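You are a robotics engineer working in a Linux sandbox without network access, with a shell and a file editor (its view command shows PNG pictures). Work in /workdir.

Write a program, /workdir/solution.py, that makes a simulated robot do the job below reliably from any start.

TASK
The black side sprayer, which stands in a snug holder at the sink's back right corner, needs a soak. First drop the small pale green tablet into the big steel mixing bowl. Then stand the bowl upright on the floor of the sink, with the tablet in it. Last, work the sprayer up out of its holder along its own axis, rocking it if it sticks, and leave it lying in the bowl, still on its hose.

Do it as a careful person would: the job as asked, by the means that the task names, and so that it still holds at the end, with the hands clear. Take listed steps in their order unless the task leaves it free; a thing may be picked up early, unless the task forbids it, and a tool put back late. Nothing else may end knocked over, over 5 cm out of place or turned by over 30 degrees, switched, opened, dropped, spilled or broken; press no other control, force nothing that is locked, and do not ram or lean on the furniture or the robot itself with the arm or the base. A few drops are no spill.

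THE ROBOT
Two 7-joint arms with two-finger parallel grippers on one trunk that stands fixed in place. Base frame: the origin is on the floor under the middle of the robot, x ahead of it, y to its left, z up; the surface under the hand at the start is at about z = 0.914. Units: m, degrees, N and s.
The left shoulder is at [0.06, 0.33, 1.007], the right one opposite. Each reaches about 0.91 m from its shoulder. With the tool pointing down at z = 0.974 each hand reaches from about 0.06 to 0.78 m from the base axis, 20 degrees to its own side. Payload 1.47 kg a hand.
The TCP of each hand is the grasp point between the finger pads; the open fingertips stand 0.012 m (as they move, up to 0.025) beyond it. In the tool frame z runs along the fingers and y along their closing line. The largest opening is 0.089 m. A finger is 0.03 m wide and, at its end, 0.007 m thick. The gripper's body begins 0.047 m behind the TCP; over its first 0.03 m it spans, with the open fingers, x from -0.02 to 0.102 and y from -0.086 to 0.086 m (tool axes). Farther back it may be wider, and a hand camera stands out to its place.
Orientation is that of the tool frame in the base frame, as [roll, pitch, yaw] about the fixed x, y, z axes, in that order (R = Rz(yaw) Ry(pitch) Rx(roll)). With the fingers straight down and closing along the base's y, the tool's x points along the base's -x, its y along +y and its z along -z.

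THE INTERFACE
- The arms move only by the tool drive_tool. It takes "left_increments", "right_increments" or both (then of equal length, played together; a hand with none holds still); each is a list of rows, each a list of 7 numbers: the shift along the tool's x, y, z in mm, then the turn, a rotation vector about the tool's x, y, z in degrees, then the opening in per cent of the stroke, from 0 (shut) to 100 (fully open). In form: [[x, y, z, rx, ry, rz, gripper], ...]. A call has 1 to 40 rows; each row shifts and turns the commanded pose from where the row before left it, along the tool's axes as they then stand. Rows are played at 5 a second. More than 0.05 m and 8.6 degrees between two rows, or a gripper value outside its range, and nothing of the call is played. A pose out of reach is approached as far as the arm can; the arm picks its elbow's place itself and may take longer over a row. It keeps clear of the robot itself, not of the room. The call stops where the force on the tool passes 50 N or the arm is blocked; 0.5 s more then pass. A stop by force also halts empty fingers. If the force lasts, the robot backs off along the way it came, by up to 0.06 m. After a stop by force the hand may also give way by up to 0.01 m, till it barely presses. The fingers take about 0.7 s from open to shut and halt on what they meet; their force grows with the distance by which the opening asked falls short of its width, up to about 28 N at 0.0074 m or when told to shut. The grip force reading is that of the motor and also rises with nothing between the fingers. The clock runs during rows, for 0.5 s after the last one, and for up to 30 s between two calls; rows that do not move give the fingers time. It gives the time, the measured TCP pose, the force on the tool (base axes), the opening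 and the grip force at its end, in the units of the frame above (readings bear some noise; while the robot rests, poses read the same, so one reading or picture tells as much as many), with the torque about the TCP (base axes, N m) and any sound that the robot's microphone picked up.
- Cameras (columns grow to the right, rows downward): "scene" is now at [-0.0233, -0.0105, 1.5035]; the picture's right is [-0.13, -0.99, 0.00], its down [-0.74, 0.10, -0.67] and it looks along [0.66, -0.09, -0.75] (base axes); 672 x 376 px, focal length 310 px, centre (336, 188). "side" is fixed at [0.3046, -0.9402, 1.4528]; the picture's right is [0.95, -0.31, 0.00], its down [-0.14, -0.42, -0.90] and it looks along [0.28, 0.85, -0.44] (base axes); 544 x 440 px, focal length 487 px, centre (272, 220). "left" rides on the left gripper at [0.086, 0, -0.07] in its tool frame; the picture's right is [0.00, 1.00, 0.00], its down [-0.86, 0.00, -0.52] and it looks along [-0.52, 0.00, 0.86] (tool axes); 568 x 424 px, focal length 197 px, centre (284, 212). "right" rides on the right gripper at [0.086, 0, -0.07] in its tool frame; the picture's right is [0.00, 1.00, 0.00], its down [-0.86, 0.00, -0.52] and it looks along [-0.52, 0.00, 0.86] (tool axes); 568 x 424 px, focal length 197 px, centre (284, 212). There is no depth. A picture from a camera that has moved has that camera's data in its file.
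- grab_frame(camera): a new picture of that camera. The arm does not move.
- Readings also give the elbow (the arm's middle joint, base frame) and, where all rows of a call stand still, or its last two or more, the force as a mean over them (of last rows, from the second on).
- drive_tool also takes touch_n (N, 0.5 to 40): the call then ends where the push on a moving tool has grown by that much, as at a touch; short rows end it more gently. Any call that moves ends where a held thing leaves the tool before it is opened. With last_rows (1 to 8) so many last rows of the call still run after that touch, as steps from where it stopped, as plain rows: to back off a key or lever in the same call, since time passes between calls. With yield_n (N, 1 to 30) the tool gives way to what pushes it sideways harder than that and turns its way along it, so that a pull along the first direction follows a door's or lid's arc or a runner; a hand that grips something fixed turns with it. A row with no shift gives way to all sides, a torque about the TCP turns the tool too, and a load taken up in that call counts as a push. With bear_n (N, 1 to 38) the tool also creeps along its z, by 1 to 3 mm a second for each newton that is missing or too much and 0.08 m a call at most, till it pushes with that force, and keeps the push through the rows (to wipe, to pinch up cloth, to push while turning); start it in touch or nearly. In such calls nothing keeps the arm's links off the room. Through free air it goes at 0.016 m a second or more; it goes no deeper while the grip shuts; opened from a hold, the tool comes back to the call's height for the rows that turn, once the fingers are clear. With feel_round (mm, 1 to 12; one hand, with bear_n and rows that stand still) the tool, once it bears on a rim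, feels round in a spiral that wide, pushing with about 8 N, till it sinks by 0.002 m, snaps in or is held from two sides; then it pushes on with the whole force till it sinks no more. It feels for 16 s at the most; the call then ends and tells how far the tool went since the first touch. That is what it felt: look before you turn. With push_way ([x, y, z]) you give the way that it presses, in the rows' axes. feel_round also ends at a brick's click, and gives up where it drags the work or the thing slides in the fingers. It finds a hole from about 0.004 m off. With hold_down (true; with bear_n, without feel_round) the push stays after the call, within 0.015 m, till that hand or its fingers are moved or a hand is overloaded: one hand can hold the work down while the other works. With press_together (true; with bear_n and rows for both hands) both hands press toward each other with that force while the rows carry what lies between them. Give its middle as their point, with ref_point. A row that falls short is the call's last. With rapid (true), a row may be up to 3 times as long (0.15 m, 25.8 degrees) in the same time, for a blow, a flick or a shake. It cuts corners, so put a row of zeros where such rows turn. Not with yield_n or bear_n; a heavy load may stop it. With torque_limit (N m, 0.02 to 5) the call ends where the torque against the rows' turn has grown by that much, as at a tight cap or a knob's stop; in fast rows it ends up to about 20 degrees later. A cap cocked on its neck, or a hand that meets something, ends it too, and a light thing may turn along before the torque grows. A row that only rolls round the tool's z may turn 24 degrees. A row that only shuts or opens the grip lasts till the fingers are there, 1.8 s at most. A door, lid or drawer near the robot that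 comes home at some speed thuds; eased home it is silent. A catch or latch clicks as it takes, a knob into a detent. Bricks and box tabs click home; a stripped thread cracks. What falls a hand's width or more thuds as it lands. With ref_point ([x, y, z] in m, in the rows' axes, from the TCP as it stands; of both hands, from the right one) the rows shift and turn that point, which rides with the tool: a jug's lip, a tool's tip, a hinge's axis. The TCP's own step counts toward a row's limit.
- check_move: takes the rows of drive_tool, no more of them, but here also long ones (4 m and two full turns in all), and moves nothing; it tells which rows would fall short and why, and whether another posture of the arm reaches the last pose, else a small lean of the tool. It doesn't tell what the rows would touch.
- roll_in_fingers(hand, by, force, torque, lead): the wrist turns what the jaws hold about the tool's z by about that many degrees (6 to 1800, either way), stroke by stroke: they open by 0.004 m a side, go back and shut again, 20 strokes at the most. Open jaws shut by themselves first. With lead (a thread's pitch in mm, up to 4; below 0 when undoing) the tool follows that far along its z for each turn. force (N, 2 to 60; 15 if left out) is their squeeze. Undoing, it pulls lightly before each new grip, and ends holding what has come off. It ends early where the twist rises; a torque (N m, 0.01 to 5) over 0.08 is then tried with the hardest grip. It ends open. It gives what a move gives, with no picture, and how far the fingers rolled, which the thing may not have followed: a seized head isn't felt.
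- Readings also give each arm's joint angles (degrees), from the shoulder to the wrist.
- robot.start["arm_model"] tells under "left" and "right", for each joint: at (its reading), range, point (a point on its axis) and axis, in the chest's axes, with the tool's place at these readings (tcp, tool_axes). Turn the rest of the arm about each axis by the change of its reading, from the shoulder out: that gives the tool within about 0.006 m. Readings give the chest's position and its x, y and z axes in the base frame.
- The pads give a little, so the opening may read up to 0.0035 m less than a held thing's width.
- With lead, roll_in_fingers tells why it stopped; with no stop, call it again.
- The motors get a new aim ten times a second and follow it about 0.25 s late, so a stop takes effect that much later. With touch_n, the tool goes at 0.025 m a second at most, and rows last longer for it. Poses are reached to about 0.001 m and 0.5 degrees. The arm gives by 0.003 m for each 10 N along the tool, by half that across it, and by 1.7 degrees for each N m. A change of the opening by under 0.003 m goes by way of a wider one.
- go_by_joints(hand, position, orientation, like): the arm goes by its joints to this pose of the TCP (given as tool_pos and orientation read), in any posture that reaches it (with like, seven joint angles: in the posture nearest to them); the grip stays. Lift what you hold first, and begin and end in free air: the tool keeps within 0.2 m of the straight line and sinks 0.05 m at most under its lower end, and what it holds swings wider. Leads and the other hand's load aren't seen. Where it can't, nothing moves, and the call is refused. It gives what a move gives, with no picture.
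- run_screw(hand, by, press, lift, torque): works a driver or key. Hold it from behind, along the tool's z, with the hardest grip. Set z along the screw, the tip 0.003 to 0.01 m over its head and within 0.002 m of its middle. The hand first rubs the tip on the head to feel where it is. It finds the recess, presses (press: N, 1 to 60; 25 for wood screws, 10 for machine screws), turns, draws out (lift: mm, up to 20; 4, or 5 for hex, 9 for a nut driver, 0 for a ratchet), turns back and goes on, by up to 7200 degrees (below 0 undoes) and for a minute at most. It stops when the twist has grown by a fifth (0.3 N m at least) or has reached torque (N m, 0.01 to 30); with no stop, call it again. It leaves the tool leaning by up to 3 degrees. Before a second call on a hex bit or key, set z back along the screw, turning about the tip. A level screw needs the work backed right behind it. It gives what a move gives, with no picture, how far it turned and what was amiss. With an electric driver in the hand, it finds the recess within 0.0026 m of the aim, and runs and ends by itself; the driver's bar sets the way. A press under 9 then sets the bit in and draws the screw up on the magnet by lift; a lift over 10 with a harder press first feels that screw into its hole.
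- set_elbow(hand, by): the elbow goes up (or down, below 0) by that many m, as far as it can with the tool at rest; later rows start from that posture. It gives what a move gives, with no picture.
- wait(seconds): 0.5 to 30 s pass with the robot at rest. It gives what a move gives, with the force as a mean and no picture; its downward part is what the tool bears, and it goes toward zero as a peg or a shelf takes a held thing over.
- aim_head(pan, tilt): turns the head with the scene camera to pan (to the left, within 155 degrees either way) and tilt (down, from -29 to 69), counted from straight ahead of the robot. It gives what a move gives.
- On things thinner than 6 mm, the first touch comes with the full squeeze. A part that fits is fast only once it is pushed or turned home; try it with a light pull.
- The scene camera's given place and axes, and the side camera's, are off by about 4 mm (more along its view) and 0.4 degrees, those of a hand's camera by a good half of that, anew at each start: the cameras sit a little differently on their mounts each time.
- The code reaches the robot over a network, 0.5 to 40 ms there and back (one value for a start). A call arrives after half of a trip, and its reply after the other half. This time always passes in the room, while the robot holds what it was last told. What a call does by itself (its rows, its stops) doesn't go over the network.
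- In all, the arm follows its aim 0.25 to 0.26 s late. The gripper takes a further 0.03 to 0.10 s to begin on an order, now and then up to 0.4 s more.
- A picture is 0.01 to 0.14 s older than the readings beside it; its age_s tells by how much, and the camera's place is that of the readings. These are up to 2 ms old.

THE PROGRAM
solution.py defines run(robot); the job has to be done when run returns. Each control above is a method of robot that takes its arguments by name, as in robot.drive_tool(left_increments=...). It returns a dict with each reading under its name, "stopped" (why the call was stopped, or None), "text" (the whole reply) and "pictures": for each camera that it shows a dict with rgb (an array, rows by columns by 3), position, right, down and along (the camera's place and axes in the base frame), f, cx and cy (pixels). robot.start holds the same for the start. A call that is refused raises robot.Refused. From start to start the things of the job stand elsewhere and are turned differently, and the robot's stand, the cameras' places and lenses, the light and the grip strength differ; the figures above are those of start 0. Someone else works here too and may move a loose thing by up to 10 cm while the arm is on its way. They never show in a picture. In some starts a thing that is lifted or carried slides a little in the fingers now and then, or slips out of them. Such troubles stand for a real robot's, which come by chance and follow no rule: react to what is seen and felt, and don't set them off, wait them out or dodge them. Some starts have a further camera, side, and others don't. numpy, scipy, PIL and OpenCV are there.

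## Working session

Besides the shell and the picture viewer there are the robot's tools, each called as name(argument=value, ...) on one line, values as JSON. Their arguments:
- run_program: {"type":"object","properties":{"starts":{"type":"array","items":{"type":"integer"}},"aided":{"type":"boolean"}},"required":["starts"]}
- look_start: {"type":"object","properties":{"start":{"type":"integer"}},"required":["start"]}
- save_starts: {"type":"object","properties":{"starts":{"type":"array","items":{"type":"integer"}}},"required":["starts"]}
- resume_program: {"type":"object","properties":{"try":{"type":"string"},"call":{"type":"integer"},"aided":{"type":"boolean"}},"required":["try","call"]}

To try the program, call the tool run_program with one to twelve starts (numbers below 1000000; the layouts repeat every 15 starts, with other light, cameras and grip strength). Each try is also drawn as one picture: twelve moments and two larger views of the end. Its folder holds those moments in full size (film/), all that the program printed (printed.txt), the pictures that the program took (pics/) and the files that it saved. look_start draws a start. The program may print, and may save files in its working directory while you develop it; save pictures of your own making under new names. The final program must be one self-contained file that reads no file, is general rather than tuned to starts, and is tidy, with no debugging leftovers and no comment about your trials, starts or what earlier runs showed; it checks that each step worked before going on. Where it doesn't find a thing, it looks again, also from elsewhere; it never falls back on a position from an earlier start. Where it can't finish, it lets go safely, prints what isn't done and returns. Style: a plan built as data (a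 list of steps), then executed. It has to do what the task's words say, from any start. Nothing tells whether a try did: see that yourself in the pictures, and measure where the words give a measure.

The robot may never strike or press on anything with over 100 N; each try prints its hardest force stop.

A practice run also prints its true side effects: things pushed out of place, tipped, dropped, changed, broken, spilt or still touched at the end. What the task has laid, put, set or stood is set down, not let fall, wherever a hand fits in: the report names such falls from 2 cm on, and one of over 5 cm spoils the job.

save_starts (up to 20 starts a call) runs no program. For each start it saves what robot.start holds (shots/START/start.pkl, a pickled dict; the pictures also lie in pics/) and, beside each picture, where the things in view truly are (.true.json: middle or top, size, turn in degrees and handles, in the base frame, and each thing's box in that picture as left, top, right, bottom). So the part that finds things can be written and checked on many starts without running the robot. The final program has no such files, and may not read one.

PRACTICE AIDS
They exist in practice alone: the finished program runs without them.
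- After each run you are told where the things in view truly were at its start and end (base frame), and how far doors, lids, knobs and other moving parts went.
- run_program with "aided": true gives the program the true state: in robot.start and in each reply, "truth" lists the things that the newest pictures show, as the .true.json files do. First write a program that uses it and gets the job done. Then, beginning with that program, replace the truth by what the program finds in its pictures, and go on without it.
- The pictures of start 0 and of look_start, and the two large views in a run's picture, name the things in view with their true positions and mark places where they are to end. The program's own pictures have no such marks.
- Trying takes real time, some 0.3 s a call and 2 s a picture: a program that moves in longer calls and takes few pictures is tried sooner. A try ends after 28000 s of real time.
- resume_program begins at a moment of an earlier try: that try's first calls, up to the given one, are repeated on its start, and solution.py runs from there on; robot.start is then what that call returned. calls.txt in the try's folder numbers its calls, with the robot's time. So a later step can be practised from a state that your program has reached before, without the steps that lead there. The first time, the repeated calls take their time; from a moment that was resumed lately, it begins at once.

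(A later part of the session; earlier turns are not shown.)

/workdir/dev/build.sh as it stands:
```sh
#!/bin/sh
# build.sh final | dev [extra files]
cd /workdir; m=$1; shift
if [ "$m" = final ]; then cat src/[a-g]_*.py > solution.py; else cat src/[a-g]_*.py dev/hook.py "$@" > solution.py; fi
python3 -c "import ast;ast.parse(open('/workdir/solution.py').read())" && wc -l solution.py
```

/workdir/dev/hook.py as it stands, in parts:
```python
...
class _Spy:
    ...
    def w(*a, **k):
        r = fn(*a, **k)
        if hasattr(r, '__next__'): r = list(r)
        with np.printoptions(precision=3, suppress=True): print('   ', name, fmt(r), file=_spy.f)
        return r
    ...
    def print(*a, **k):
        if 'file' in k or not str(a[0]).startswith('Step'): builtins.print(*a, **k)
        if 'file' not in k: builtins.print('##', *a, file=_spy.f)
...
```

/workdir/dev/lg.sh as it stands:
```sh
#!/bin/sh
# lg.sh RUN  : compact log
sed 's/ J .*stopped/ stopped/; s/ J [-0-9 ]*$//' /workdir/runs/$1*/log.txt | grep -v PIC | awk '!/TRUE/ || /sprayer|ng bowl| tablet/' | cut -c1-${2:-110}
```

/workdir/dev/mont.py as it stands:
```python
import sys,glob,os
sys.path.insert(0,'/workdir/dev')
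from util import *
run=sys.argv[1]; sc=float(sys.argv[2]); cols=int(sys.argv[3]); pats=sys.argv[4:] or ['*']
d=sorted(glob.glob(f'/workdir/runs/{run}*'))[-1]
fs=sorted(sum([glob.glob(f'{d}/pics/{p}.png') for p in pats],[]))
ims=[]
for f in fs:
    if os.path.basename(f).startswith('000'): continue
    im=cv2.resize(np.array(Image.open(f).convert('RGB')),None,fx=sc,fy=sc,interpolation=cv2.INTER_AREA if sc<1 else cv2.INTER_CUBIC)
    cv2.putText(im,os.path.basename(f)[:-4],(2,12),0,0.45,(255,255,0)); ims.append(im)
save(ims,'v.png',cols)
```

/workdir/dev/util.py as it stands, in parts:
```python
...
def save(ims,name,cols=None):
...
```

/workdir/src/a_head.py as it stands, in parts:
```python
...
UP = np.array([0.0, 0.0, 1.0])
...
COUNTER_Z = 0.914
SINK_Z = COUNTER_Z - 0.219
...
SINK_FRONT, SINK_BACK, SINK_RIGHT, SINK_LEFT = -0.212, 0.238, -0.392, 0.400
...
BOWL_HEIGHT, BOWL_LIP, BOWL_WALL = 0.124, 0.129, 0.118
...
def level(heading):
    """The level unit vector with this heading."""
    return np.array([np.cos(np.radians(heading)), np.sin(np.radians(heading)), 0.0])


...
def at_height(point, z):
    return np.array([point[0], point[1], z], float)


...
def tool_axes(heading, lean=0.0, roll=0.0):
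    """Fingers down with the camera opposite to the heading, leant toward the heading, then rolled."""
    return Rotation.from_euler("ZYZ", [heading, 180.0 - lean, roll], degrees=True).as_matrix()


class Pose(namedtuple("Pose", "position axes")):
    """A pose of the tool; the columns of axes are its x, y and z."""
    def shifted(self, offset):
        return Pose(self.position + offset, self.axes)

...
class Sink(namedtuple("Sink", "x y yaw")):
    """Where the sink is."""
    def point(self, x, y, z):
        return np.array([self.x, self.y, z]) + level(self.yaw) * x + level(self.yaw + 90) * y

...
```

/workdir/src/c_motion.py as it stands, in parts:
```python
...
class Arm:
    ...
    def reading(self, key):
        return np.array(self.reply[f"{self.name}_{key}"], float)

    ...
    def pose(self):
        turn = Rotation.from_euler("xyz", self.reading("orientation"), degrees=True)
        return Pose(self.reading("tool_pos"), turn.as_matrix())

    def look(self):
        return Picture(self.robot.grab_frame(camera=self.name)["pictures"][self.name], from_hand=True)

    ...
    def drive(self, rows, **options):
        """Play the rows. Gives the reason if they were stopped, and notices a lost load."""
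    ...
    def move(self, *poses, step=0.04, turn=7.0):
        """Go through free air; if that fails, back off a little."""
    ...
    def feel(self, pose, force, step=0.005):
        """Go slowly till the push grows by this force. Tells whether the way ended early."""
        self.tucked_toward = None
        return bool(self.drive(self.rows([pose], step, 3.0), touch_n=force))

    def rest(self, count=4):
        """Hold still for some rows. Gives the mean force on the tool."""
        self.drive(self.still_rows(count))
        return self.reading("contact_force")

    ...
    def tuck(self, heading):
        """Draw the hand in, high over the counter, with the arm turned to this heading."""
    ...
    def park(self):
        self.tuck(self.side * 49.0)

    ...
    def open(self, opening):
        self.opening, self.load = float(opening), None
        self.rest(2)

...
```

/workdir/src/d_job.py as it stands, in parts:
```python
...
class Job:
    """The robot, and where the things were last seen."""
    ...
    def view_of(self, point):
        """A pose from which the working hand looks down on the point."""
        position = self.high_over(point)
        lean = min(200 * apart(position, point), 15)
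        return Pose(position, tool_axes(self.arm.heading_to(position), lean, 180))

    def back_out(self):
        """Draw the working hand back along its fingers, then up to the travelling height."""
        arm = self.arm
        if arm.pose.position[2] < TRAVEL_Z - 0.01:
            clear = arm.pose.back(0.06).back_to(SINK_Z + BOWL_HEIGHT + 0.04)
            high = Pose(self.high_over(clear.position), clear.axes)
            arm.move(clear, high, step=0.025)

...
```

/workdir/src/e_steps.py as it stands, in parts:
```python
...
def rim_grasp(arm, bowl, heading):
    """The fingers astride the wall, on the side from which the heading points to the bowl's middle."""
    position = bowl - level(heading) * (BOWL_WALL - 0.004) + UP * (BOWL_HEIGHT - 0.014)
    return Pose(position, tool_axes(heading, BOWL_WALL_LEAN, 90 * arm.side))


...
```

```bash
cd /workdir && cat > dev/x4.py <<'E'
def _dev_run(robot):
    job=Job(robot); arm=job.arm=job.left; arm.opening=0.; arm.load='sprayer'
    job.sink=arm.sink=Sink(0.59,0.4,0); job.bowl=np.array([0.557,0.428,SINK_Z])
    arm.open(80); arm.rest(8); arm.look(); job.back_out(); arm.park(); robot.aim_head(pan=15,tilt=45); robot.grab_frame(camera='scene')
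    arm.tuck(-15); arm.move(job.view_of(job.sink.point(0.0,-0.23,0))); arm.look(); arm.park()
E
sh dev/build.sh dev dev/x4.py
```

```text
1039 solution.py
```

resume_program(try="015_start14", call=77, aided=true)

```text
start 14: the program ran to its end; ended at 152 s after 13 calls; force stops 0; side effects: sprayer was dropped, not set down; side sprayer was let fall 6 cm into its place; picture: runs/016_start14/film.png
truly, at the start (base frame, m): dishwasher tablet middle [0.473, -0.449, 0.921], turned 94.0 degrees; steel mixing bowl middle [0.547, -0.177, 0.976], turned 127.0 degrees; sink top [0.59, 0.4, 0.695], turned -90.0 degrees; side sprayer middle [0.867, 0.089, 0.999], turned -90.0 degrees
truly, at the end (base frame, m): dishwasher tablet middle [0.578, 0.431, 0.706], turned 97.0 degrees; steel mixing bowl middle [0.557, 0.428, 0.757], turned 116.0 degrees; sink top [0.59, 0.4, 0.695], turned -90.0 degrees; side sprayer middle [0.868, 0.09, 0.999], turned -88.0 degrees
truly, parts that move: sprayer trigger slides from 0 (shut) to 5 (open) mm: -0 at the start, -0 to -0 on the way, -0 at the end; tap temperature dial turns from 0 (shut) to 75 (open) degrees: 0 at the start, 0 to 0 on the way, 0 at the end; soap pump slides from 0 (shut) to 14 (open) mm: -0 at the start, -0 to -0 on the way, -0 at the end; tap lever turns from 0 (shut) to 56 (open) degrees: 0 at the start, 0 to 0 on the way, 0 at the end
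```

resume_program(try="015_start14", call=78, aided=true)

```text
start 14: the program ran to its end; ended at 155 s after 12 calls; force stops 0; side effects: sprayer was dropped, not set down; side sprayer was let fall 53 cm into its place; picture: runs/017_start14/film.png
truly, at the start (base frame, m): dishwasher tablet middle [0.473, -0.449, 0.921], turned 94.0 degrees; steel mixing bowl middle [0.547, -0.177, 0.976], turned 127.0 degrees; sink top [0.59, 0.4, 0.695], turned -90.0 degrees; side sprayer middle [0.867, 0.089, 0.999], turned -90.0 degrees
truly, at the end (base frame, m): dishwasher tablet middle [0.578, 0.431, 0.706], turned 97.0 degrees; steel mixing bowl middle [0.557, 0.428, 0.757], turned 116.0 degrees; sink top [0.59, 0.4, 0.695], turned -90.0 degrees; side sprayer middle [0.601, 0.104, 0.761], turned -92.0 degrees
truly, parts that move: sprayer trigger slides from 0 (shut) to 5 (open) mm: -0 at the start, -0 to -0 on the way, -0 at the end; tap lever turns from 0 (shut) to 56 (open) degrees: 0 at the start, 0 to 0 on the way, 0 at the end; tap temperature dial turns from 0 (shut) to 75 (open) degrees: 0 at the start, 0 to 0 on the way, 0 at the end
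```

resume_program(try="015_start14", call=79, aided=true)

```text
start 14: the program ran to its end; ended at 159 s after 12 calls; force stops 0; side effects: none; picture: runs/018_start14/film.png
truly, at the start (base frame, m): dishwasher tablet middle [0.473, -0.449, 0.921], turned 94.0 degrees; steel mixing bowl middle [0.547, -0.177, 0.976], turned 127.0 degrees; sink top [0.59, 0.4, 0.695], turned -90.0 degrees; side sprayer middle [0.867, 0.089, 0.999], turned -90.0 degrees
truly, at the end (base frame, m): dishwasher tablet middle [0.578, 0.418, 0.706], turned 88.0 degrees; steel mixing bowl middle [0.559, 0.427, 0.757], turned 108.0 degrees; sink top [0.59, 0.4, 0.695], turned -90.0 degrees; side sprayer middle [0.596, 0.046, 0.761], turned -113.0 degrees
truly, parts that move: sprayer trigger slides from 0 (shut) to 5 (open) mm: -0 at the start, -0 to -0 on the way, -0 at the end; tap lever turns from 0 (shut) to 56 (open) degrees: 0 at the start, 0 to 0 on the way, 0 at the end; tap temperature dial turns from 0 (shut) to 75 (open) degrees: 0 at the start, 0 to 0 on the way, 0 at the end
```

resume_program(try="015_start14", call=81, aided=true)

```text
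start 14: the program ran to its end; ended at 167 s after 13 calls; force stops 0; side effects: sprayer was dropped, not set down; side sprayer was let fall 15 cm into its place; picture: runs/019_start14/film.png
truly, at the start (base frame, m): dishwasher tablet middle [0.473, -0.449, 0.921], turned 94.0 degrees; steel mixing bowl middle [0.547, -0.177, 0.976], turned 127.0 degrees; sink top [0.59, 0.4, 0.695], turned -90.0 degrees; side sprayer middle [0.867, 0.089, 0.999], turned -90.0 degrees
truly, at the end (base frame, m): dishwasher tablet middle [0.572, 0.453, 0.706], turned -17.0 degrees; steel mixing bowl middle [0.561, 0.419, 0.757], turned 114.0 degrees; side sprayer middle [0.583, 0.377, 0.758], turned -165.0 degrees
truly, parts that move: sprayer trigger slides from 0 (shut) to 5 (open) mm: -0 at the start, -0 to -0 on the way, -0 at the end; tap lever turns from 0 (shut) to 56 (open) degrees: 0 at the start, 0 to 0 on the way, 0 at the end; tap temperature dial turns from 0 (shut) to 75 (open) degrees: 0 at the start, 0 to 0 on the way, 0 at the end; soap pump slides from 0 (shut) to 14 (open) mm: -0 at the start, -0 to -0 on the way, -0 at the end
```

```bash
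cd /workdir && grep -h "TRUE sprayer" runs/01[6789]_start14/log.txt; python3 - <<'E'
import sys,glob; sys.path.insert(0,'/workdir/dev')
from util import *
a=[];b=[]
for r in ('017','018','019'):
    a.append(cv2.resize(np.array(Image.open(sorted(glob.glob('/workdir/runs/'+r+'*/pics/*_scene.png'))[-1]).convert('RGB'))[80:260,220:460],None,fx=2,fy=2))
    b.append(np.array(Image.open(sorted(glob.glob('/workdir/runs/'+r+'*/pics/*_left.png'))[-1]).convert('RGB'))[:360,44:524])
save(a+b,'v.png',3)
E
```

```text
      TRUE sprayer [0.868, 0.09, 1.06] yaw -90.0 tilt 0 [0.975, 1.145]
      TRUE sprayer [0.868, 0.09, 0.999] yaw -88.0 tilt 0 [0.914, 1.083]
      TRUE sprayer [0.604, 0.192, 1.296] yaw -81.0 tilt 34 [1.207, 1.385]
      TRUE sprayer [0.601, 0.105, 0.761] yaw -91.0 tilt 152 [0.668, 0.855]
      TRUE sprayer [0.601, 0.104, 0.761] yaw -92.0 tilt 151 [0.668, 0.855]
      TRUE sprayer [0.508, 0.271, 1.096] yaw 6.0 tilt 72 [1.027, 1.165]
      TRUE sprayer [0.596, 0.046, 0.761] yaw -113.0 tilt 151 [0.67, 0.853]
      TRUE sprayer [0.596, 0.046, 0.761] yaw -113.0 tilt 152 [0.67, 0.853]
      TRUE sprayer [0.531, 0.435, 0.928] yaw 31.0 tilt 97 [0.878, 0.978]
      TRUE sprayer [0.583, 0.377, 0.758] yaw -165.0 tilt 138 [0.665, 0.85]
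```

View /workdir/v.png

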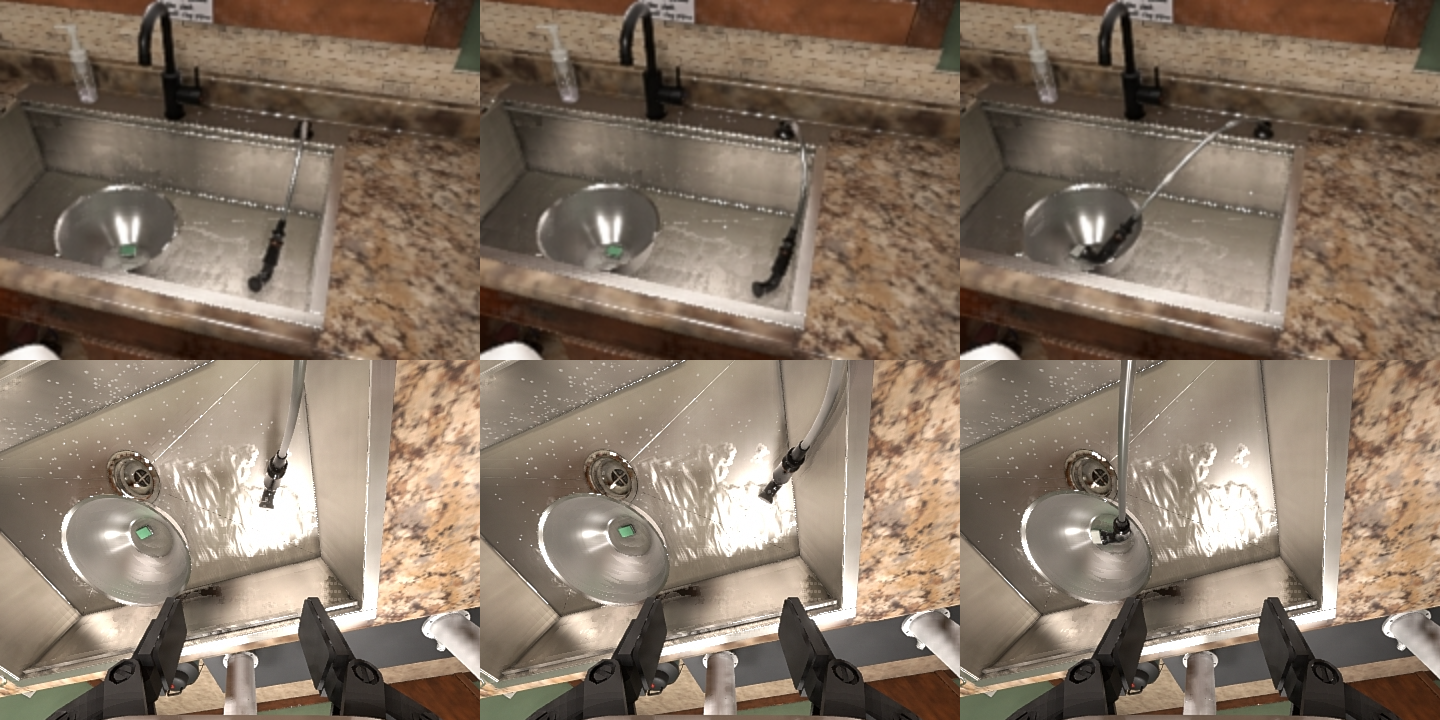

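```bash
cd /workdir && cat > dev/trouble.py <<'E'
"""moves of things while no hand holds them, and slides while held"""
import sys,glob,re,numpy as np
from scipy.spatial.transform import Rotation as R
for r in sorted(sum([glob.glob('/workdir/runs/%s*'%a) for a in sys.argv[1:]],[])):
    o=[];cur=None;last={};rel={};pw=99
    for l in open(r+'/log.txt'):
        m=re.match(r'(\d+) \S+ [lr] \S+ (\S+ \S+ \S+) \| (\S+ \S+ \S+) F .*? w([0-9.]+)',l)
        if m: pw=cur[2] if cur else 99; cur=(np.array(m[2].split(),float),R.from_euler('xyz',np.array(m[3].split(),float),degrees=True),float(m[4]),m[1])
        m=re.match(r' +TRUE +(tablet|ng bowl|sprayer) (\[.*?\])',l)
        if m:
            p=np.array(eval(m[2]))*1000; n=m[1]
            if cur:
                d=np.linalg.norm(p-cur[0]); held=cur[2]<40 and (d<35 if n!='ng bowl' else 110<d<160 and cur[2]<19)
                if held:
                    v=cur[1].inv().apply(p-cur[0])
                    if n in rel and np.linalg.norm(v-rel[n])>(3 if n!='ng bowl' else 5): o.append('%s slid %.0f @%s'%(n,np.linalg.norm(v-rel[n]),cur[3]))
                    rel[n]=v
                else:
                    rel.pop(n,None)
                    if n in last and cur[2]>40 and pw>40 and np.linalg.norm(p-last[n])>6: o.append('%s moved %.0f @%s'%(n,np.linalg.norm(p-last[n]),cur[3]))
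            last[n]=p
    if o: print(r[14:],'; '.join(o))
E
python3 dev/trouble.py 008 009 010 011 012 013 014 015
```

```text
010_start12 tablet slid 3 @27; sprayer slid 3 @95
010_start22 sprayer slid 4 @73; sprayer slid 4 @82
012_start28 tablet slid 4 @31; sprayer slid 7 @87
013_start5 sprayer slid 3 @86
013_start8 sprayer slid 4 @87
014_start14 sprayer slid 6 @78; sprayer slid 5 @79
014_start61 tablet slid 3 @30; tablet slid 6 @31; ng bowl slid 39 @52
014_start71 ng bowl slid 33 @66; ng bowl slid 14 @67
014_start72 ng bowl slid 6 @66
014_start73 ng bowl moved 61 @10; ng bowl moved 25 @12
015_start14 ng bowl slid 5 @52
015_start67 ng bowl slid 5 @50; ng bowl slid 29 @52
015_start72 sprayer slid 4 @93
```

```bash
cd /workdir && for r in 014_start61 015_start67; do sh dev/lg.sh $r 100 | sed -n '/^48 /,/^56 /p' | grep -v "tablet\|sprayer"; echo; done;  sh dev/lg.sh 014_start71 100 | sed -n '/^63 /,/^69 /p' | grep -v "tablet\|sprayer";  sh dev/lg.sh 014_start61 100 | sed -n '/^27 /,/^37 /p' | grep -v "bowl\|sprayer"
```

```text
48 79.0 l dt 478 -71 1023 | 168 0 46 F 0.4 -0.2 -0.1 T 0.01 -0.03 0.01 w58.3
49 80.3 l d 478 -71 1023 | 168 0 46 F 0.1 0.8 0.2 T 0.14 0.02 -0.03 w13.6
      TRUE ng bowl [0.569, -0.155, 0.978] yaw -35.0 tilt 2 [0.911, 1.044]
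50 82.2 l d 477 -69 1059 | 168 0 46 F -0.1 0.1 -4.0 T 0.31 0.32 0.00 w13.6
      TRUE ng bowl [0.569, -0.154, 1.014] yaw -35.0 tilt 2 [0.947, 1.081]
51 83.5 l d 477 -69 1059 | 168 0 46 F 0.3 0.6 -3.4 T 0.32 0.33 0.01 w13.6
52 92.0 l d 396 579 842 | 167 -0 36 F -1.7 0.3 1.1 T -0.21 -0.05 -0.15 w7.3
      TRUE ng bowl [0.464, 0.477, 0.761] yaw -45.0 tilt 4 [0.685, 0.836]
53 92.8 l d 396 579 842 | 167 -0 36 F -1.5 0.1 1.0 T -0.17 -0.09 -0.13 w7.3
      TRUE ng bowl [0.464, 0.476, 0.761] yaw -45.0 tilt 4 [0.685, 0.836]
54 94.1 l dt 396 580 837 | 167 -1 36 F 1.5 0.4 -0.2 T -0.08 -0.30 0.07 w7.3 stopped in row 4 (left h
      TRUE ng bowl [0.467, 0.477, 0.759] yaw -45.0 tilt 3 [0.689, 0.83]
55 95.4 l d 396 579 836 | 168 -0 36 F -0.1 0.0 0.4 T -0.01 0.01 0.00 w49.2
      TRUE ng bowl [0.465, 0.477, 0.757] yaw -46.0 tilt 0 [0.695, 0.82]
56 99.0 l d 387 590 1114 | 168 -0 36 F 0.3 -0.1 -0.1 T -0.01 0.01 0.03 w49.2

48 81.7 l dt 408 -95 1023 | 168 0 39 F -0.3 -0.2 1.2 T 0.02 0.00 -0.01 w58.1
49 83.0 l d 408 -95 1023 | 168 -0 39 F 0.2 0.6 -0.4 T 0.00 -0.07 0.05 w14.8
      TRUE ng bowl [0.49, -0.188, 0.977] yaw -162.0 tilt 0 [0.914, 1.039]
50 84.9 l d 408 -96 1057 | 168 -0 39 F -0.3 -0.3 -3.3 T 0.33 0.30 -0.01 w13.9
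      TRUE ng bowl [0.49, -0.19, 1.006] yaw -161.0 tilt 1 [0.94, 1.071]
51 86.2 l d 408 -96 1057 | 168 -0 39 F 0.5 -0.2 -3.7 T 0.30 0.28 -0.02 w13.9
      TRUE ng bowl [0.49, -0.19, 1.005] yaw -161.0 tilt 1 [0.94, 1.071]
52 94.5 l d 536 484 837 | 167 0 35 F -2.2 -0.4 2.3 T -0.19 -0.01 -0.21 w7.6
      TRUE ng bowl [0.596, 0.374, 0.765] yaw -169.0 tilt 11 [0.674, 0.856]
53 96.0 l dt 536 484 833 | 166 -0 35 F 0.5 -0.4 0.7 T -0.16 -0.29 -0.03 w7.6 stopped in row 5 (left 
      TRUE ng bowl [0.6, 0.375, 0.764] yaw -167.0 tilt 10 [0.673, 0.856]
54 97.8 l d 536 484 834 | 167 -0 35 F 0.4 -0.7 0.0 T 0.00 0.01 -0.01 w49.4
      TRUE ng bowl [0.59, 0.369, 0.757] yaw -168.0 tilt 0 [0.695, 0.82]
55 101.3 l d 531 489 1113 | 168 -0 35 F 0.6 0.8 -1.1 T 0.01 0.01 0.05 w49.4
56 103.5 l d 541 390 1113 | -180 -12 7 F 0.5 0.4 -0.4 T -0.01 -0.02 0.00 w49.4

63 113.7 l d 499 -88 1024 | 168 0 46 F 1.4 0.0 0.4 T 0.02 -0.04 0.09 w16.0
      TRUE ng bowl [0.591, -0.171, 0.977] yaw -118.0 tilt 0 [0.913, 1.04]
64 115.6 l d 498 -88 1060 | 168 -0 46 F 0.3 -0.2 -3.6 T 0.33 0.35 -0.01 w16.0
      TRUE ng bowl [0.591, -0.171, 1.012] yaw -119.0 tilt 1 [0.947, 1.076]
65 116.9 l d 498 -88 1060 | 168 -0 46 F -0.3 0.4 -4.3 T 0.30 0.34 -0.02 w16.0
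66 125.1 l d 541 517 840 | 167 0 36 F -1.2 0.4 2.0 T -0.18 -0.11 -0.08 w7.0
      TRUE ng bowl [0.608, 0.421, 0.763] yaw -126.0 tilt 7 [0.682, 0.843]
67 126.9 l dt 541 516 828 | 168 0 36 F 0.6 -0.6 -0.2 T -0.10 -0.11 -0.09 w6.9 stopped in row 7 (left
      TRUE ng bowl [0.614, 0.417, 0.76] yaw -125.0 tilt 3 [0.688, 0.832]
68 128.3 l d 542 517 828 | 168 0 36 F -0.4 -0.4 0.3 T 0.02 0.01 0.01 w48.8
      TRUE ng bowl [0.611, 0.417, 0.757] yaw -127.0 tilt 0 [0.695, 0.82]
69 131.8 l d 537 527 1113 | 168 0 36 F 1.2 0.0 1.5 T -0.01 -0.01 -0.03 w48.8
```

```bash
cd /workdir && cat > dev/x5.py <<'E'
def _dev_run(robot):
    job=Job(robot); arm=job.arm=job.left; arm.opening=0.; arm.load='bowl'
    job.sink=arm.sink=Sink(*robot.truth['sink']['top'][:2],0) if 'sink' in robot.truth else Sink(0.49,0.45,0)
    way=[job.sink.point(-0.03, y, COUNTER_Z + 0.035) for y in (SINK_RIGHT, SINK_RIGHT + 0.19)]
    rows=arm.rows([rim_grasp(arm,p,-55) for p in (*way,job.sink.point(-0.03,0.04,SINK_Z+0.035))],0.02,4)
    arm.look()
    for i in range(0,len(rows),5): arm.drive(rows[i:i+5])
    arm.look()
    for i in range(5): arm.rest(8)
    arm.look()
E
sh dev/build.sh dev dev/x5.py
```

```text
1044 solution.py
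```

resume_program(try="014_start61", call=51, aided=true)

```text
start 61: the program ran to its end; ended at 107 s after 16 calls; force stops 0; side effects: mixing bowl is still touched; picture: runs/020_start61/film.png
truly, at the start (base frame, m): dishwasher tablet middle [0.369, -0.507, 0.921], turned 42.0 degrees; steel mixing bowl middle [0.555, -0.159, 0.976], turned -41.0 degrees; sink top [0.49, 0.45, 0.695], turned -90.0 degrees; side sprayer middle [0.767, 0.139, 0.999], turned -90.0 degrees; sprayer trigger middle [0.731, 0.131, 1.032], slid to -0.0 (shut 0.0, open 0.005); arrow card middle [0.735, -0.138, 1.402], turned 180.0 degrees
truly, at the end (base frame, m): dishwasher tablet middle [0.492, 0.467, 0.707], turned 96.0 degrees; steel mixing bowl middle [0.459, 0.477, 0.761], turned -46.0 degrees; sink top [0.49, 0.45, 0.695], turned -90.0 degrees; side sprayer middle [0.767, 0.139, 0.999], turned -90.0 degrees; sink stopper middle [0.53, 0.917, 0.924], turned -90.0 degrees; sponge middle [0.385, -0.74, 0.93]; foam soap bottle middle [0.762, 0.677, 0.992], turned -90.0 degrees; tap temperature dial middle [0.755, 0.385, 0.975], turned to 0.0 degrees (shut 0.0, open 75.0); tap lever middle [0.755, 0.383, 1.018], turned to 0.0 degrees (shut 0.0, open 56.0)
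truly, parts that move: sprayer trigger slides from 0 (shut) to 5 (open) mm: -0 at the start, -0 to -0 on the way, -0 at the end; tap lever turns from 0 (shut) to 56 (open) degrees: 0 at the start, 0 to 0 on the way, 0 at the end; tap temperature dial turns from 0 (shut) to 75 (open) degrees: 0 at the start, 0 to 0 on the way, 0 at the end; soap pump slides from 0 (shut) to 14 (open) mm: -0 at the start, -0 to -0 on the way, -0 at the end
```

```bash
cd /workdir && sh dev/lg.sh 020 100 | grep -v "tablet\|sprayer"; python3 dev/mont.py 020 0.8 3 2>&1 | tail -1
```

```text
      TRUE ng bowl [0.569, -0.154, 1.014] yaw -35.0 tilt 2 [0.947, 1.081]
2 85.3 l d 448 5 1058 | 168 0 42 F 1.2 -0.4 -4.0 T 0.28 0.31 -0.02 w13.5
      TRUE ng bowl [0.534, -0.084, 1.012] yaw -38.0 tilt 2 [0.945, 1.079]
3 86.8 l d 414 96 1060 | 167 -1 38 F -0.2 -0.1 1.7 T -0.06 -0.31 -0.08 w7.3
      TRUE ng bowl [0.491, -0.001, 0.979] yaw -42.0 tilt 3 [0.908, 1.05]
4 88.3 l d 397 191 1061 | 168 0 35 F -0.9 0.7 -0.2 T -0.15 -0.01 -0.06 w7.6
      TRUE ng bowl [0.468, 0.089, 0.981] yaw -45.0 tilt 2 [0.913, 1.049]
5 89.8 l d 394 289 1061 | 168 -0 35 F -1.0 0.4 -3.4 T 0.22 0.12 -0.01 w7.4
      TRUE ng bowl [0.434, 0.232, 0.925] yaw -43.0 tilt 36 [0.787, 1.063]
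6 91.3 l d 395 376 1026 | 168 -0 35 F 0.6 -0.3 -3.4 T 0.20 0.12 -0.02 w6.9
      TRUE ng bowl [0.436, 0.317, 0.892] yaw -43.0 tilt 34 [0.756, 1.028]
7 92.9 l d 394 452 960 | 168 -0 35 F -0.3 0.0 -3.1 T 0.21 0.14 0.01 w6.9
      TRUE ng bowl [0.435, 0.393, 0.825] yaw -43.0 tilt 35 [0.688, 0.962]
8 94.4 l d 392 523 897 | 168 -0 35 F -0.3 -0.2 -0.9 T 0.10 0.24 -0.02 w5.2
      TRUE ng bowl [0.443, 0.45, 0.773] yaw -44.0 tilt 25 [0.653, 0.894]
9 95.9 l d 392 583 842 | 167 -0 35 F -0.8 0.6 -0.2 T -0.22 -0.14 -0.18 w7.3
      TRUE ng bowl [0.458, 0.477, 0.761] yaw -46.0 tilt 4 [0.684, 0.837]
11 98.1 l d 393 583 842 | 167 -0 35 F -0.8 -1.0 0.6 T -0.18 -0.12 -0.16 w7.3
      TRUE ng bowl [0.459, 0.477, 0.761] yaw -46.0 tilt 4 [0.684, 0.837]
12 100.2 l d 393 583 842 | 167 -0 35 F 0.1 -0.8 0.8 T -0.22 -0.10 -0.16 w7.3
13 102.3 l d 393 583 842 | 167 -0 35 F -0.9 -1.0 1.0 T -0.19 -0.10 -0.13 w7.3
      TRUE ng bowl [0.459, 0.477, 0.761] yaw -46.0 tilt 4 [0.685, 0.837]
14 104.4 l d 393 583 842 | 167 -0 35 F -1.1 -0.6 0.3 T -0.17 -0.13 -0.11 w7.3
15 106.5 l d 393 583 842 | 167 -0 35 F 0.1 -0.8 0.9 T -0.16 -0.09 -0.15 w7.3
```

```bash
cd /workdir && cat > dev/x5.py <<'E'
def _dev_run(robot):
    job=Job(robot); arm=job.arm=job.left; arm.opening=0.; arm.load='bowl'
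    for i in range(6): arm.rest(5); print(arm.reply['time'],arm.reading('grasp_force'),arm.reading('width'))
    arm.look()
E
sh dev/build.sh dev dev/x5.py
```

```text
1038 solution.py
```

resume_program(try="014_start61", call=51, aided=true)

```text
start 61: the program ran to its end; ended at 93 s after 7 calls; force stops 0; side effects: mixing bowl is still touched; picture: runs/021_start61/film.png
truly, at the start (base frame, m): dishwasher tablet middle [0.369, -0.507, 0.921], turned 42.0 degrees; steel mixing bowl middle [0.555, -0.159, 0.976], turned -41.0 degrees; sink top [0.49, 0.45, 0.695], turned -90.0 degrees; side sprayer middle [0.767, 0.139, 0.999], turned -90.0 degrees; sprayer trigger middle [0.731, 0.131, 1.032], slid to -0.0 (shut 0.0, open 0.005); arrow card middle [0.735, -0.138, 1.402], turned 180.0 degrees
truly, at the end (base frame, m): dishwasher tablet middle [0.595, -0.139, 0.962], turned 120.0 degrees; steel mixing bowl middle [0.569, -0.154, 1.014], turned -35.0 degrees; sink top [0.49, 0.45, 0.695], turned -90.0 degrees; side sprayer middle [0.767, 0.139, 0.999], turned -90.0 degrees; sprayer trigger middle [0.731, 0.131, 1.032], slid to -0.0 (shut 0.0, open 0.005); sponge middle [0.385, -0.74, 0.93]; arrow card middle [0.735, -0.138, 1.402], turned 180.0 degrees
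truly, parts that move: sprayer trigger slides from 0 (shut) to 5 (open) mm: -0 at the start, -0 to -0 on the way, -0 at the end
85.0 27.6 0.0135
86.6 27.9 0.0135
88.1 27.3 0.0135
89.6 27.8 0.0135
91.1 28.3 0.0135
92.7 27.7 0.0135
```

```bash
cd /workdir && cat > dev/x5.py <<'E'
def _dev_run(robot):
    job=Job(robot); arm=job.arm=job.left; arm.opening=65.
    for depth,lean in ((0.024,12),(0.030,12),(0.036,12),(0.036,16),(0.036,8),(0.041,14)):
        b=at_height(robot.truth['steel mixing bowl']['centre'],COUNTER_Z); h=-44
        g=Pose(b-level(h)*(BOWL_WALL-0.001-depth*0.2)+UP*(BOWL_HEIGHT-depth),tool_axes(h,lean,90))
        print('depth',depth,lean,file=robot.f)
        arm.feel(g,5); arm.opening=0; arm.rest(2); arm.look(); arm.move(arm.pose.shifted(UP*0.03),step=0.01); arm.rest(3); arm.feel(g,3); arm.open(65)
E
sh dev/build.sh dev dev/x5.py
```

```text
1041 solution.py
```

resume_program(try="014_start61", call=48, aided=true)

```text
start 61: the program ran to its end; ended at 131 s after 42 calls; force stops 0; side effects: none; picture: runs/022_start61/film.png
truly, at the start (base frame, m): dishwasher tablet middle [0.369, -0.507, 0.921], turned 42.0 degrees; steel mixing bowl middle [0.555, -0.159, 0.976], turned -41.0 degrees; sink top [0.49, 0.45, 0.695], turned -90.0 degrees; side sprayer middle [0.767, 0.139, 0.999], turned -90.0 degrees; sprayer trigger middle [0.731, 0.131, 1.032], slid to -0.0 (shut 0.0, open 0.005); arrow card middle [0.735, -0.138, 1.402], turned 180.0 degrees
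truly, at the end (base frame, m): dishwasher tablet middle [0.575, -0.137, 0.925], turned 117.0 degrees; steel mixing bowl middle [0.549, -0.144, 0.976], turned -34.0 degrees; sink top [0.49, 0.45, 0.695], turned -90.0 degrees; side sprayer middle [0.767, 0.139, 0.999], turned -90.0 degrees; sprayer trigger middle [0.731, 0.131, 1.032], slid to -0.0 (shut 0.0, open 0.005); sponge middle [0.385, -0.74, 0.93]
truly, parts that move: sprayer trigger slides from 0 (shut) to 5 (open) mm: -0 at the start, -0 to -0 on the way, -0 at the end
```

```bash
cd /workdir && sh dev/lg.sh 022 100 | grep -v "tablet\|sprayer"; python3 - <<'E'
import sys,glob; sys.path.insert(0,'/workdir/dev')
from util import *
save([cv2.resize(np.array(Image.open(f).convert('RGB'))[190:370,184:384],None,fx=2,fy=2) for f in sorted(glob.glob('/workdir/runs/022*/pics/*_left.png'))[-6:]],'v.png',3)
E
```

```text
      TRUE ng bowl [0.555, -0.159, 0.976] yaw -41.0 tilt 0 [0.914, 1.039]
depth 0.024 12
1 80.1 l dt 475 -81 1014 | 168 -0 46 F 0.0 0.2 0.2 T -0.03 -0.01 0.01 w57.8
2 81.4 l d 475 -81 1013 | 168 -0 46 F -0.3 -0.7 0.5 T 0.08 0.09 -0.04 w15.8
      TRUE ng bowl [0.564, -0.164, 0.977] yaw -40.0 tilt 0 [0.913, 1.04]
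      TRUE ng bowl [0.564, -0.164, 0.977] yaw -40.0 tilt 0 [0.913, 1.041]
4 83.4 l d 474 -80 1044 | 168 -0 46 F -0.2 -0.1 -3.1 T 0.28 0.36 -0.03 w15.8
      TRUE ng bowl [0.563, -0.164, 1.008] yaw -40.0 tilt 1 [0.943, 1.072]
5 84.5 l d 474 -81 1044 | 168 -0 46 F 0.3 -1.1 -3.1 T 0.28 0.35 -0.01 w15.8
6 86.4 l dt 475 -81 1013 | 168 -0 46 F -0.2 -0.2 -2.8 T 0.22 0.22 0.00 w15.8
      TRUE ng bowl [0.564, -0.165, 0.977] yaw -41.0 tilt 0 [0.913, 1.041]
7 87.7 l d 476 -81 1013 | 168 -0 46 F 0.1 -0.5 0.1 T 0.01 0.00 0.01 w58.0
      TRUE ng bowl [0.563, -0.165, 0.976] yaw -41.0 tilt 0 [0.914, 1.039]
depth 0.03 12
8 88.8 l dt 482 -90 1008 | 168 -0 46 F 0.4 1.7 0.1 T 0.00 -0.03 0.03 w58.0
9 90.2 l d 482 -90 1009 | 168 -0 46 F 0.1 1.0 -1.2 T -0.14 -0.13 -0.02 w16.0
      TRUE ng bowl [0.571, -0.172, 0.977] yaw -41.0 tilt 1 [0.913, 1.041]
11 92.1 l d 483 -89 1038 | 168 0 46 F 0.6 0.1 -3.1 T 0.29 0.32 -0.02 w16.0
      TRUE ng bowl [0.571, -0.17, 1.005] yaw -41.0 tilt 2 [0.939, 1.071]
12 93.2 l d 482 -88 1038 | 168 0 46 F -0.4 -0.6 -3.5 T 0.26 0.31 -0.02 w16.0
      TRUE ng bowl [0.57, -0.17, 1.004] yaw -41.0 tilt 2 [0.938, 1.071]
13 95.2 l dt 484 -87 1009 | 167 0 46 F 0.2 -0.5 -2.1 T 0.10 0.08 -0.07 w16.0
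      TRUE ng bowl [0.571, -0.17, 0.977] yaw -41.0 tilt 1 [0.912, 1.042]
14 96.5 l d 483 -88 1009 | 168 -0 46 F -0.4 0.3 0.2 T -0.01 0.02 -0.01 w58.4
      TRUE ng bowl [0.57, -0.17, 0.976] yaw -41.0 tilt 0 [0.914, 1.039]
depth 0.036 12
15 97.6 l dt 492 -94 1002 | 168 0 46 F 0.5 -0.2 0.6 T -0.02 0.00 -0.01 w58.4
16 98.9 l d 492 -95 1005 | 167 0 46 F 0.1 -0.5 3.8 T -0.39 -0.48 -0.06 w16.4
      TRUE ng bowl [0.578, -0.176, 0.978] yaw -40.0 tilt 2 [0.91, 1.046]
18 100.9 l d 492 -93 1031 | 168 0 46 F -0.9 -0.6 -2.1 T 0.25 0.22 -0.02 w18.5
      TRUE ng bowl [0.573, -0.168, 0.984] yaw -39.0 tilt 12 [0.896, 1.073]
19 102.0 l d 492 -94 1030 | 168 0 46 F 0.7 0.9 -3.0 T 0.18 0.18 0.02 w18.5
20 103.2 l dt 491 -94 1025 | 168 0 46 F -0.6 0.5 -1.9 T 0.05 0.07 0.04 w18.8 stopped in row 4 (left 
      TRUE ng bowl [0.573, -0.169, 0.983] yaw -39.0 tilt 10 [0.899, 1.067]
21 104.6 l d 491 -94 1024 | 168 -0 46 F -0.3 1.4 -0.2 T 0.00 -0.03 0.00 w58.2
      TRUE ng bowl [0.565, -0.163, 0.978] yaw -39.0 tilt 1 [0.911, 1.044]
depth 0.036 16
22 106.1 l dt 487 -86 1001 | 164 0 46 F -0.4 0.1 -0.2 T -0.02 -0.01 0.01 w58.0
      TRUE ng bowl [0.565, -0.163, 0.976] yaw -40.0 tilt 0 [0.914, 1.039]
23 107.4 l d 486 -86 1000 | 164 0 46 F 0.3 0.6 -0.1 T 0.04 -0.03 -0.06 w15.1
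      TRUE ng bowl [0.574, -0.166, 0.977] yaw -38.0 tilt 1 [0.912, 1.042]
25 109.4 l d 487 -86 1033 | 164 -0 46 F -0.2 -0.9 -3.4 T 0.29 0.28 0.00 w17.0
      TRUE ng bowl [0.566, -0.162, 0.99] yaw -37.0 tilt 11 [0.898, 1.083]
26 110.5 l d 487 -86 1033 | 164 -0 46 F 1.1 -0.2 -3.3 T 0.25 0.29 0.00 w17.0
      TRUE ng bowl [0.566, -0.162, 0.99] yaw -37.0 tilt 11 [0.897, 1.083]
27 111.8 l dt 487 -87 1026 | 164 -0 46 F -0.3 0.1 -2.5 T 0.13 0.14 -0.02 w17.0 stopped in row 4 (lef
      TRUE ng bowl [0.566, -0.163, 0.984] yaw -37.0 tilt 11 [0.892, 1.076]
28 113.1 l d 487 -87 1026 | 164 0 46 F -0.8 0.1 -0.2 T -0.02 -0.01 -0.02 w58.7
      TRUE ng bowl [0.556, -0.159, 0.978] yaw -38.0 tilt 3 [0.909, 1.047]
depth 0.036 8
29 114.8 l dt 477 -84 1001 | 171 0 46 F -0.8 0.0 -0.4 T 0.00 0.04 -0.02 w58.1
      TRUE ng bowl [0.555, -0.158, 0.976] yaw -37.0 tilt 0 [0.914, 1.039]
30 116.1 l d 478 -86 1005 | 170 0 46 F 0.0 -1.0 2.1 T -0.55 -0.52 -0.06 w16.7
      TRUE ng bowl [0.564, -0.165, 0.978] yaw -36.0 tilt 2 [0.911, 1.045]
32 118.2 l d 478 -84 1031 | 172 0 46 F -0.6 0.4 -1.7 T 0.06 0.05 0.01 w17.1
      TRUE ng bowl [0.561, -0.157, 0.984] yaw -35.0 tilt 12 [0.894, 1.075]
33 119.4 l d 478 -84 1031 | 172 0 46 F 0.3 0.5 -0.9 T 0.03 0.02 0.01 w17.1
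34 120.3 l dt 478 -84 1030 | 172 -0 46 F 0.8 0.2 -2.4 T 0.05 0.03 0.03 w17.1 stopped in row 2 (left 
      TRUE ng bowl [0.561, -0.157, 0.984] yaw -35.0 tilt 12 [0.894, 1.074]
35 121.6 l d 478 -84 1031 | 172 -0 46 F -0.1 0.6 0.3 T -0.03 -0.01 -0.03 w57.8
      TRUE ng bowl [0.552, -0.15, 0.979] yaw -35.0 tilt 3 [0.909, 1.049]
depth 0.041 14
36 123.7 l dt 474 -74 999 | 166 0 46 F 0.2 0.6 -0.7 T -0.01 0.01 0.00 w57.4
      TRUE ng bowl [0.552, -0.15, 0.976] yaw -35.0 tilt 0 [0.914, 1.039]
37 125.0 l d 473 -75 1000 | 165 0 46 F 1.3 -1.0 3.2 T -0.42 -0.50 -0.03 w13.7
      TRUE ng bowl [0.559, -0.155, 0.977] yaw -34.0 tilt 1 [0.912, 1.043]
39 127.2 l d 473 -74 1027 | 167 0 46 F 0.1 0.1 -3.7 T 0.26 0.30 -0.01 w14.8
      TRUE ng bowl [0.554, -0.149, 0.987] yaw -34.0 tilt 10 [0.899, 1.075]
40 128.3 l d 474 -75 1027 | 166 0 46 F 0.6 0.3 -3.9 T 0.29 0.28 -0.04 w14.8
      TRUE ng bowl [0.554, -0.15, 0.988] yaw -34.0 tilt 10 [0.901, 1.074]
41 129.6 l dt 473 -74 1016 | 166 0 46 F -0.2 0.1 -2.3 T 0.19 0.16 0.04 w15.7 stopped in row 4 (left 
      TRUE ng bowl [0.555, -0.15, 0.982] yaw -34.0 tilt 8 [0.9, 1.063]
42 130.9 l d 473 -74 1016 | 166 0 46 F -0.1 -0.5 -0.8 T 0.00 -0.02 0.00 w58.0
      TRUE ng bowl [0.549, -0.144, 0.976] yaw -34.0 tilt 0 [0.914, 1.039]
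```

View /workdir/v.png

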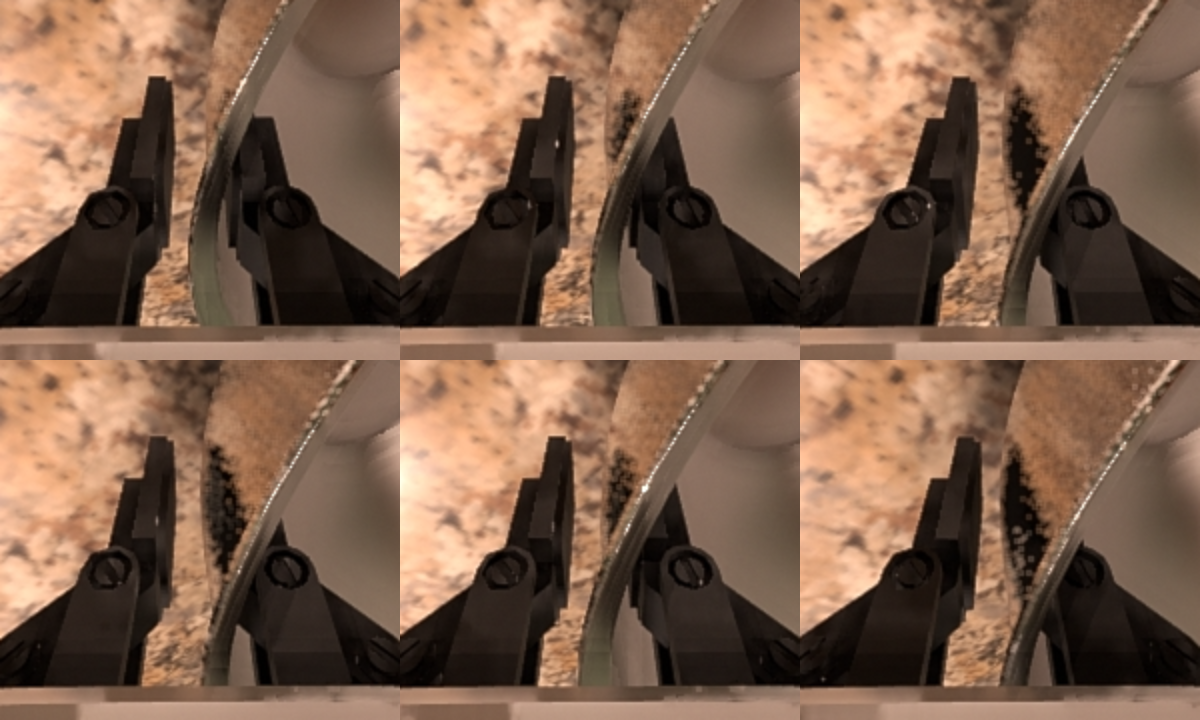

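```bash
cd /workdir && cat > dev/x5.py <<'E'
def _dev_run(robot):
    job=Job(robot); arm=job.arm=job.left; arm.opening=0.; arm.load='bowl'
    job.sink=arm.sink=Sink(0.49,0.45,0)
    way=[job.sink.point(-0.03, y, COUNTER_Z + 0.035) for y in (SINK_RIGHT,)]
    rows=arm.rows([rim_grasp(arm,p,-55) for p in way],0.005,1)
    for i in range(0,len(rows),4): arm.drive(rows[i:i+4]); print(arm.reading('grasp_force'),file=robot.f)
E
sh dev/build.sh dev dev/x5.py
```

```text
1040 solution.py
```

resume_program(try="014_start61", call=51, aided=true)

```text
start 61: the program ran to its end; ended at 101 s after 12 calls; force stops 0; side effects: mixing bowl is still touched; picture: runs/023_start61/film.png
truly, at the start (base frame, m): dishwasher tablet middle [0.369, -0.507, 0.921], turned 42.0 degrees; steel mixing bowl middle [0.555, -0.159, 0.976], turned -41.0 degrees; sink top [0.49, 0.45, 0.695], turned -90.0 degrees; side sprayer middle [0.767, 0.139, 0.999], turned -90.0 degrees; sprayer trigger middle [0.731, 0.131, 1.032], slid to -0.0 (shut 0.0, open 0.005); arrow card middle [0.735, -0.138, 1.402], turned 180.0 degrees
truly, at the end (base frame, m): dishwasher tablet middle [0.507, 0.043, 0.954], turned 100.0 degrees; steel mixing bowl middle [0.469, 0.05, 1.005], turned -45.0 degrees; sink top [0.49, 0.45, 0.695], turned -90.0 degrees; side sprayer middle [0.767, 0.139, 0.999], turned -90.0 degrees; sprayer trigger middle [0.731, 0.131, 1.032], slid to -0.0 (shut 0.0, open 0.005); sponge middle [0.385, -0.74, 0.93]; tap lever middle [0.755, 0.383, 1.018], turned to 0.0 degrees (shut 0.0, open 56.0); tap temperature dial middle [0.755, 0.385, 0.975], turned to 0.0 degrees (shut 0.0, open 75.0)
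truly, parts that move: sprayer trigger slides from 0 (shut) to 5 (open) mm: -0 at the start, -0 to -0 on the way, -0 at the end; tap lever turns from 0 (shut) to 56 (open) degrees: 0 at the start, 0 to 0 on the way, 0 at the end; tap temperature dial turns from 0 (shut) to 75 (open) degrees: 0 at the start, 0 to 0 on the way, 0 at the end
```

```bash
cd /workdir && sh dev/lg.sh 023 100 | grep -v "tablet\|sprayer" | tr '\n' ' ' | sed 's/ \([0-9]* [0-9.]* l d\)/\n\1/g; s/  */ /g; s/TRUE ng bowl//g'
```

```text
  [0.569, -0.154, 1.014] yaw -35.0 tilt 2 [0.947, 1.081]
1 85.6 l d 471 -52 1059 | 168 0 45 F -0.8 0.1 -3.6 T 0.27 0.35 -0.03 w13.5  [0.561, -0.137, 1.014] yaw -35.0 tilt 2 [0.947, 1.081] 28.6
2 86.9 l d 463 -34 1059 | 168 -0 44 F -0.6 -0.3 -3.6 T 0.28 0.35 0.02 w13.5  [0.552, -0.12, 1.014] yaw -36.0 tilt 2 [0.947, 1.081] 27.8
3 88.5 l d 458 -16 1059 | 168 0 43 F -0.6 -0.5 -2.4 T 0.30 0.31 -0.02 w13.5  [0.545, -0.104, 1.014] yaw -37.0 tilt 2 [0.947, 1.081] 28.1
4 89.8 l d 450 2 1060 | 168 0 43 F -0.4 0.3 -4.6 T 0.33 0.31 0.02 w13.5  [0.537, -0.087, 1.014] yaw -38.0 tilt 2 [0.947, 1.082] 27.7
5 91.1 l d 444 21 1060 | 168 -0 42 F -0.4 0.0 -3.6 T 0.33 0.29 0.00 w13.5  [0.529, -0.069, 1.015] yaw -39.0 tilt 2 [0.949, 1.081] 27.9
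6 92.4 l d 437 40 1060 | 168 -0 40 F 0.3 0.2 -3.7 T 0.31 0.29 0.02 w13.5  [0.521, -0.052, 1.015] yaw -40.0 tilt 2 [0.949, 1.081] 28.2
7 94.5 l d 429 57 1060 | 169 -0 40 F 0.1 0.4 1.0 T 0.32 0.32 -0.01 w14.0  [0.511, -0.037, 1.007] yaw -40.0 tilt 1 [0.94, 1.073] 28.1
8 95.8 l d 422 77 1059 | 169 0 39 F -0.3 0.1 1.1 T 0.29 0.32 -0.01 w14.0  [0.503, -0.018, 1.006] yaw -41.0 tilt 1 [0.939, 1.073] 27.8
9 97.1 l d 415 95 1060 | 169 0 38 F -0.3 -0.1 0.0 T 0.33 0.28 0.02 w14.0  [0.494, -0.002, 1.007] yaw -42.0 tilt 1 [0.94, 1.073] 27.8
10 98.5 l d 409 114 1060 | 169 -0 37 F -0.3 0.4 -0.9 T 0.35 0.27 -0.02 w14.0  [0.487, 0.017, 1.006] yaw -43.0 tilt 1 [0.94, 1.073] 27.5
11 99.8 l d 401 131 1061 | 169 0 36 F 0.2 0.0 0.5 T 0.36 0.27 0.00 w14.0  [0.478, 0.032, 1.008] yaw -44.0 tilt 1 [0.941, 1.074] 27.9
12 101.1 l d 394 149 1059 | 169 -0 35 F 0.9 0.7 -0.7 T 0.35 0.25 -0.02 w14.0  [0.469, 0.05, 1.005] yaw -45.0 tilt 1 [0.939, 1.072] 27.8 
```

```bash
cd /workdir && grep "^[1678] \|^12 " runs/023_start61/log.txt | cut -c1-330; grep "^[234] " runs/020_start61/log.txt | cut -c1-330; grep -h "^52 " runs/014_start61/log.txt runs/015_start67/log.txt; cat runs/023_start61/calls.txt | tail -8 | cut -c1-200
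```

```text
1 85.6 l d 471 -52 1059 | 168 0 45 F -0.8 0.1 -3.6 T 0.27 0.35 -0.03 w13.5 J 34 6 9 98 -0 64 88
6 92.4 l d 437 40 1060 | 168 -0 40 F 0.3 0.2 -3.7 T 0.31 0.29 0.02 w13.5 J 31 -10 5 116 4 62 75
7 94.5 l d 429 57 1060 | 169 -0 40 F 0.1 0.4 1.0 T 0.32 0.32 -0.01 w14.0 J 30 -13 4 118 4 64 73
8 95.8 l d 422 77 1059 | 169 0 39 F -0.3 0.1 1.1 T 0.29 0.32 -0.01 w14.0 J 30 -16 3 121 5 64 70
12 101.1 l d 394 149 1059 | 169 -0 35 F 0.9 0.7 -0.7 T 0.35 0.25 -0.02 w14.0 J 30 -28 -4 131 4 67 61
2 85.3 l d 448 5 1058 | 168 0 42 F 1.2 -0.4 -4.0 T 0.28 0.31 -0.02 w13.5 J 32 -4 7 110 2 62 81
3 86.8 l d 414 96 1060 | 167 -1 38 F -0.2 -0.1 1.7 T -0.06 -0.31 -0.08 w7.3 J 29 -20 2 125 5 63 67
4 88.3 l d 397 191 1061 | 168 0 35 F -0.9 0.7 -0.2 T -0.15 -0.01 -0.06 w7.6 J 28 -31 -8 133 3 68 55
52 92.0 l d 396 579 842 | 167 -0 36 F -1.7 0.3 1.1 T -0.21 -0.05 -0.15 w7.3 J 29 8 -71 136 29 46 -27
52 94.5 l d 536 484 837 | 167 0 35 F -2.2 -0.4 2.3 T -0.19 -0.01 -0.21 w7.6 J 0 16 -23 122 28 44 -8
56 91.1 s drive_tool
57 92.4 s drive_tool
58 94.5 s drive_tool
59 95.8 s drive_tool
60 97.1 s drive_tool
61 98.5 s drive_tool
62 99.8 s drive_tool
63 101.1 s drive_tool
```

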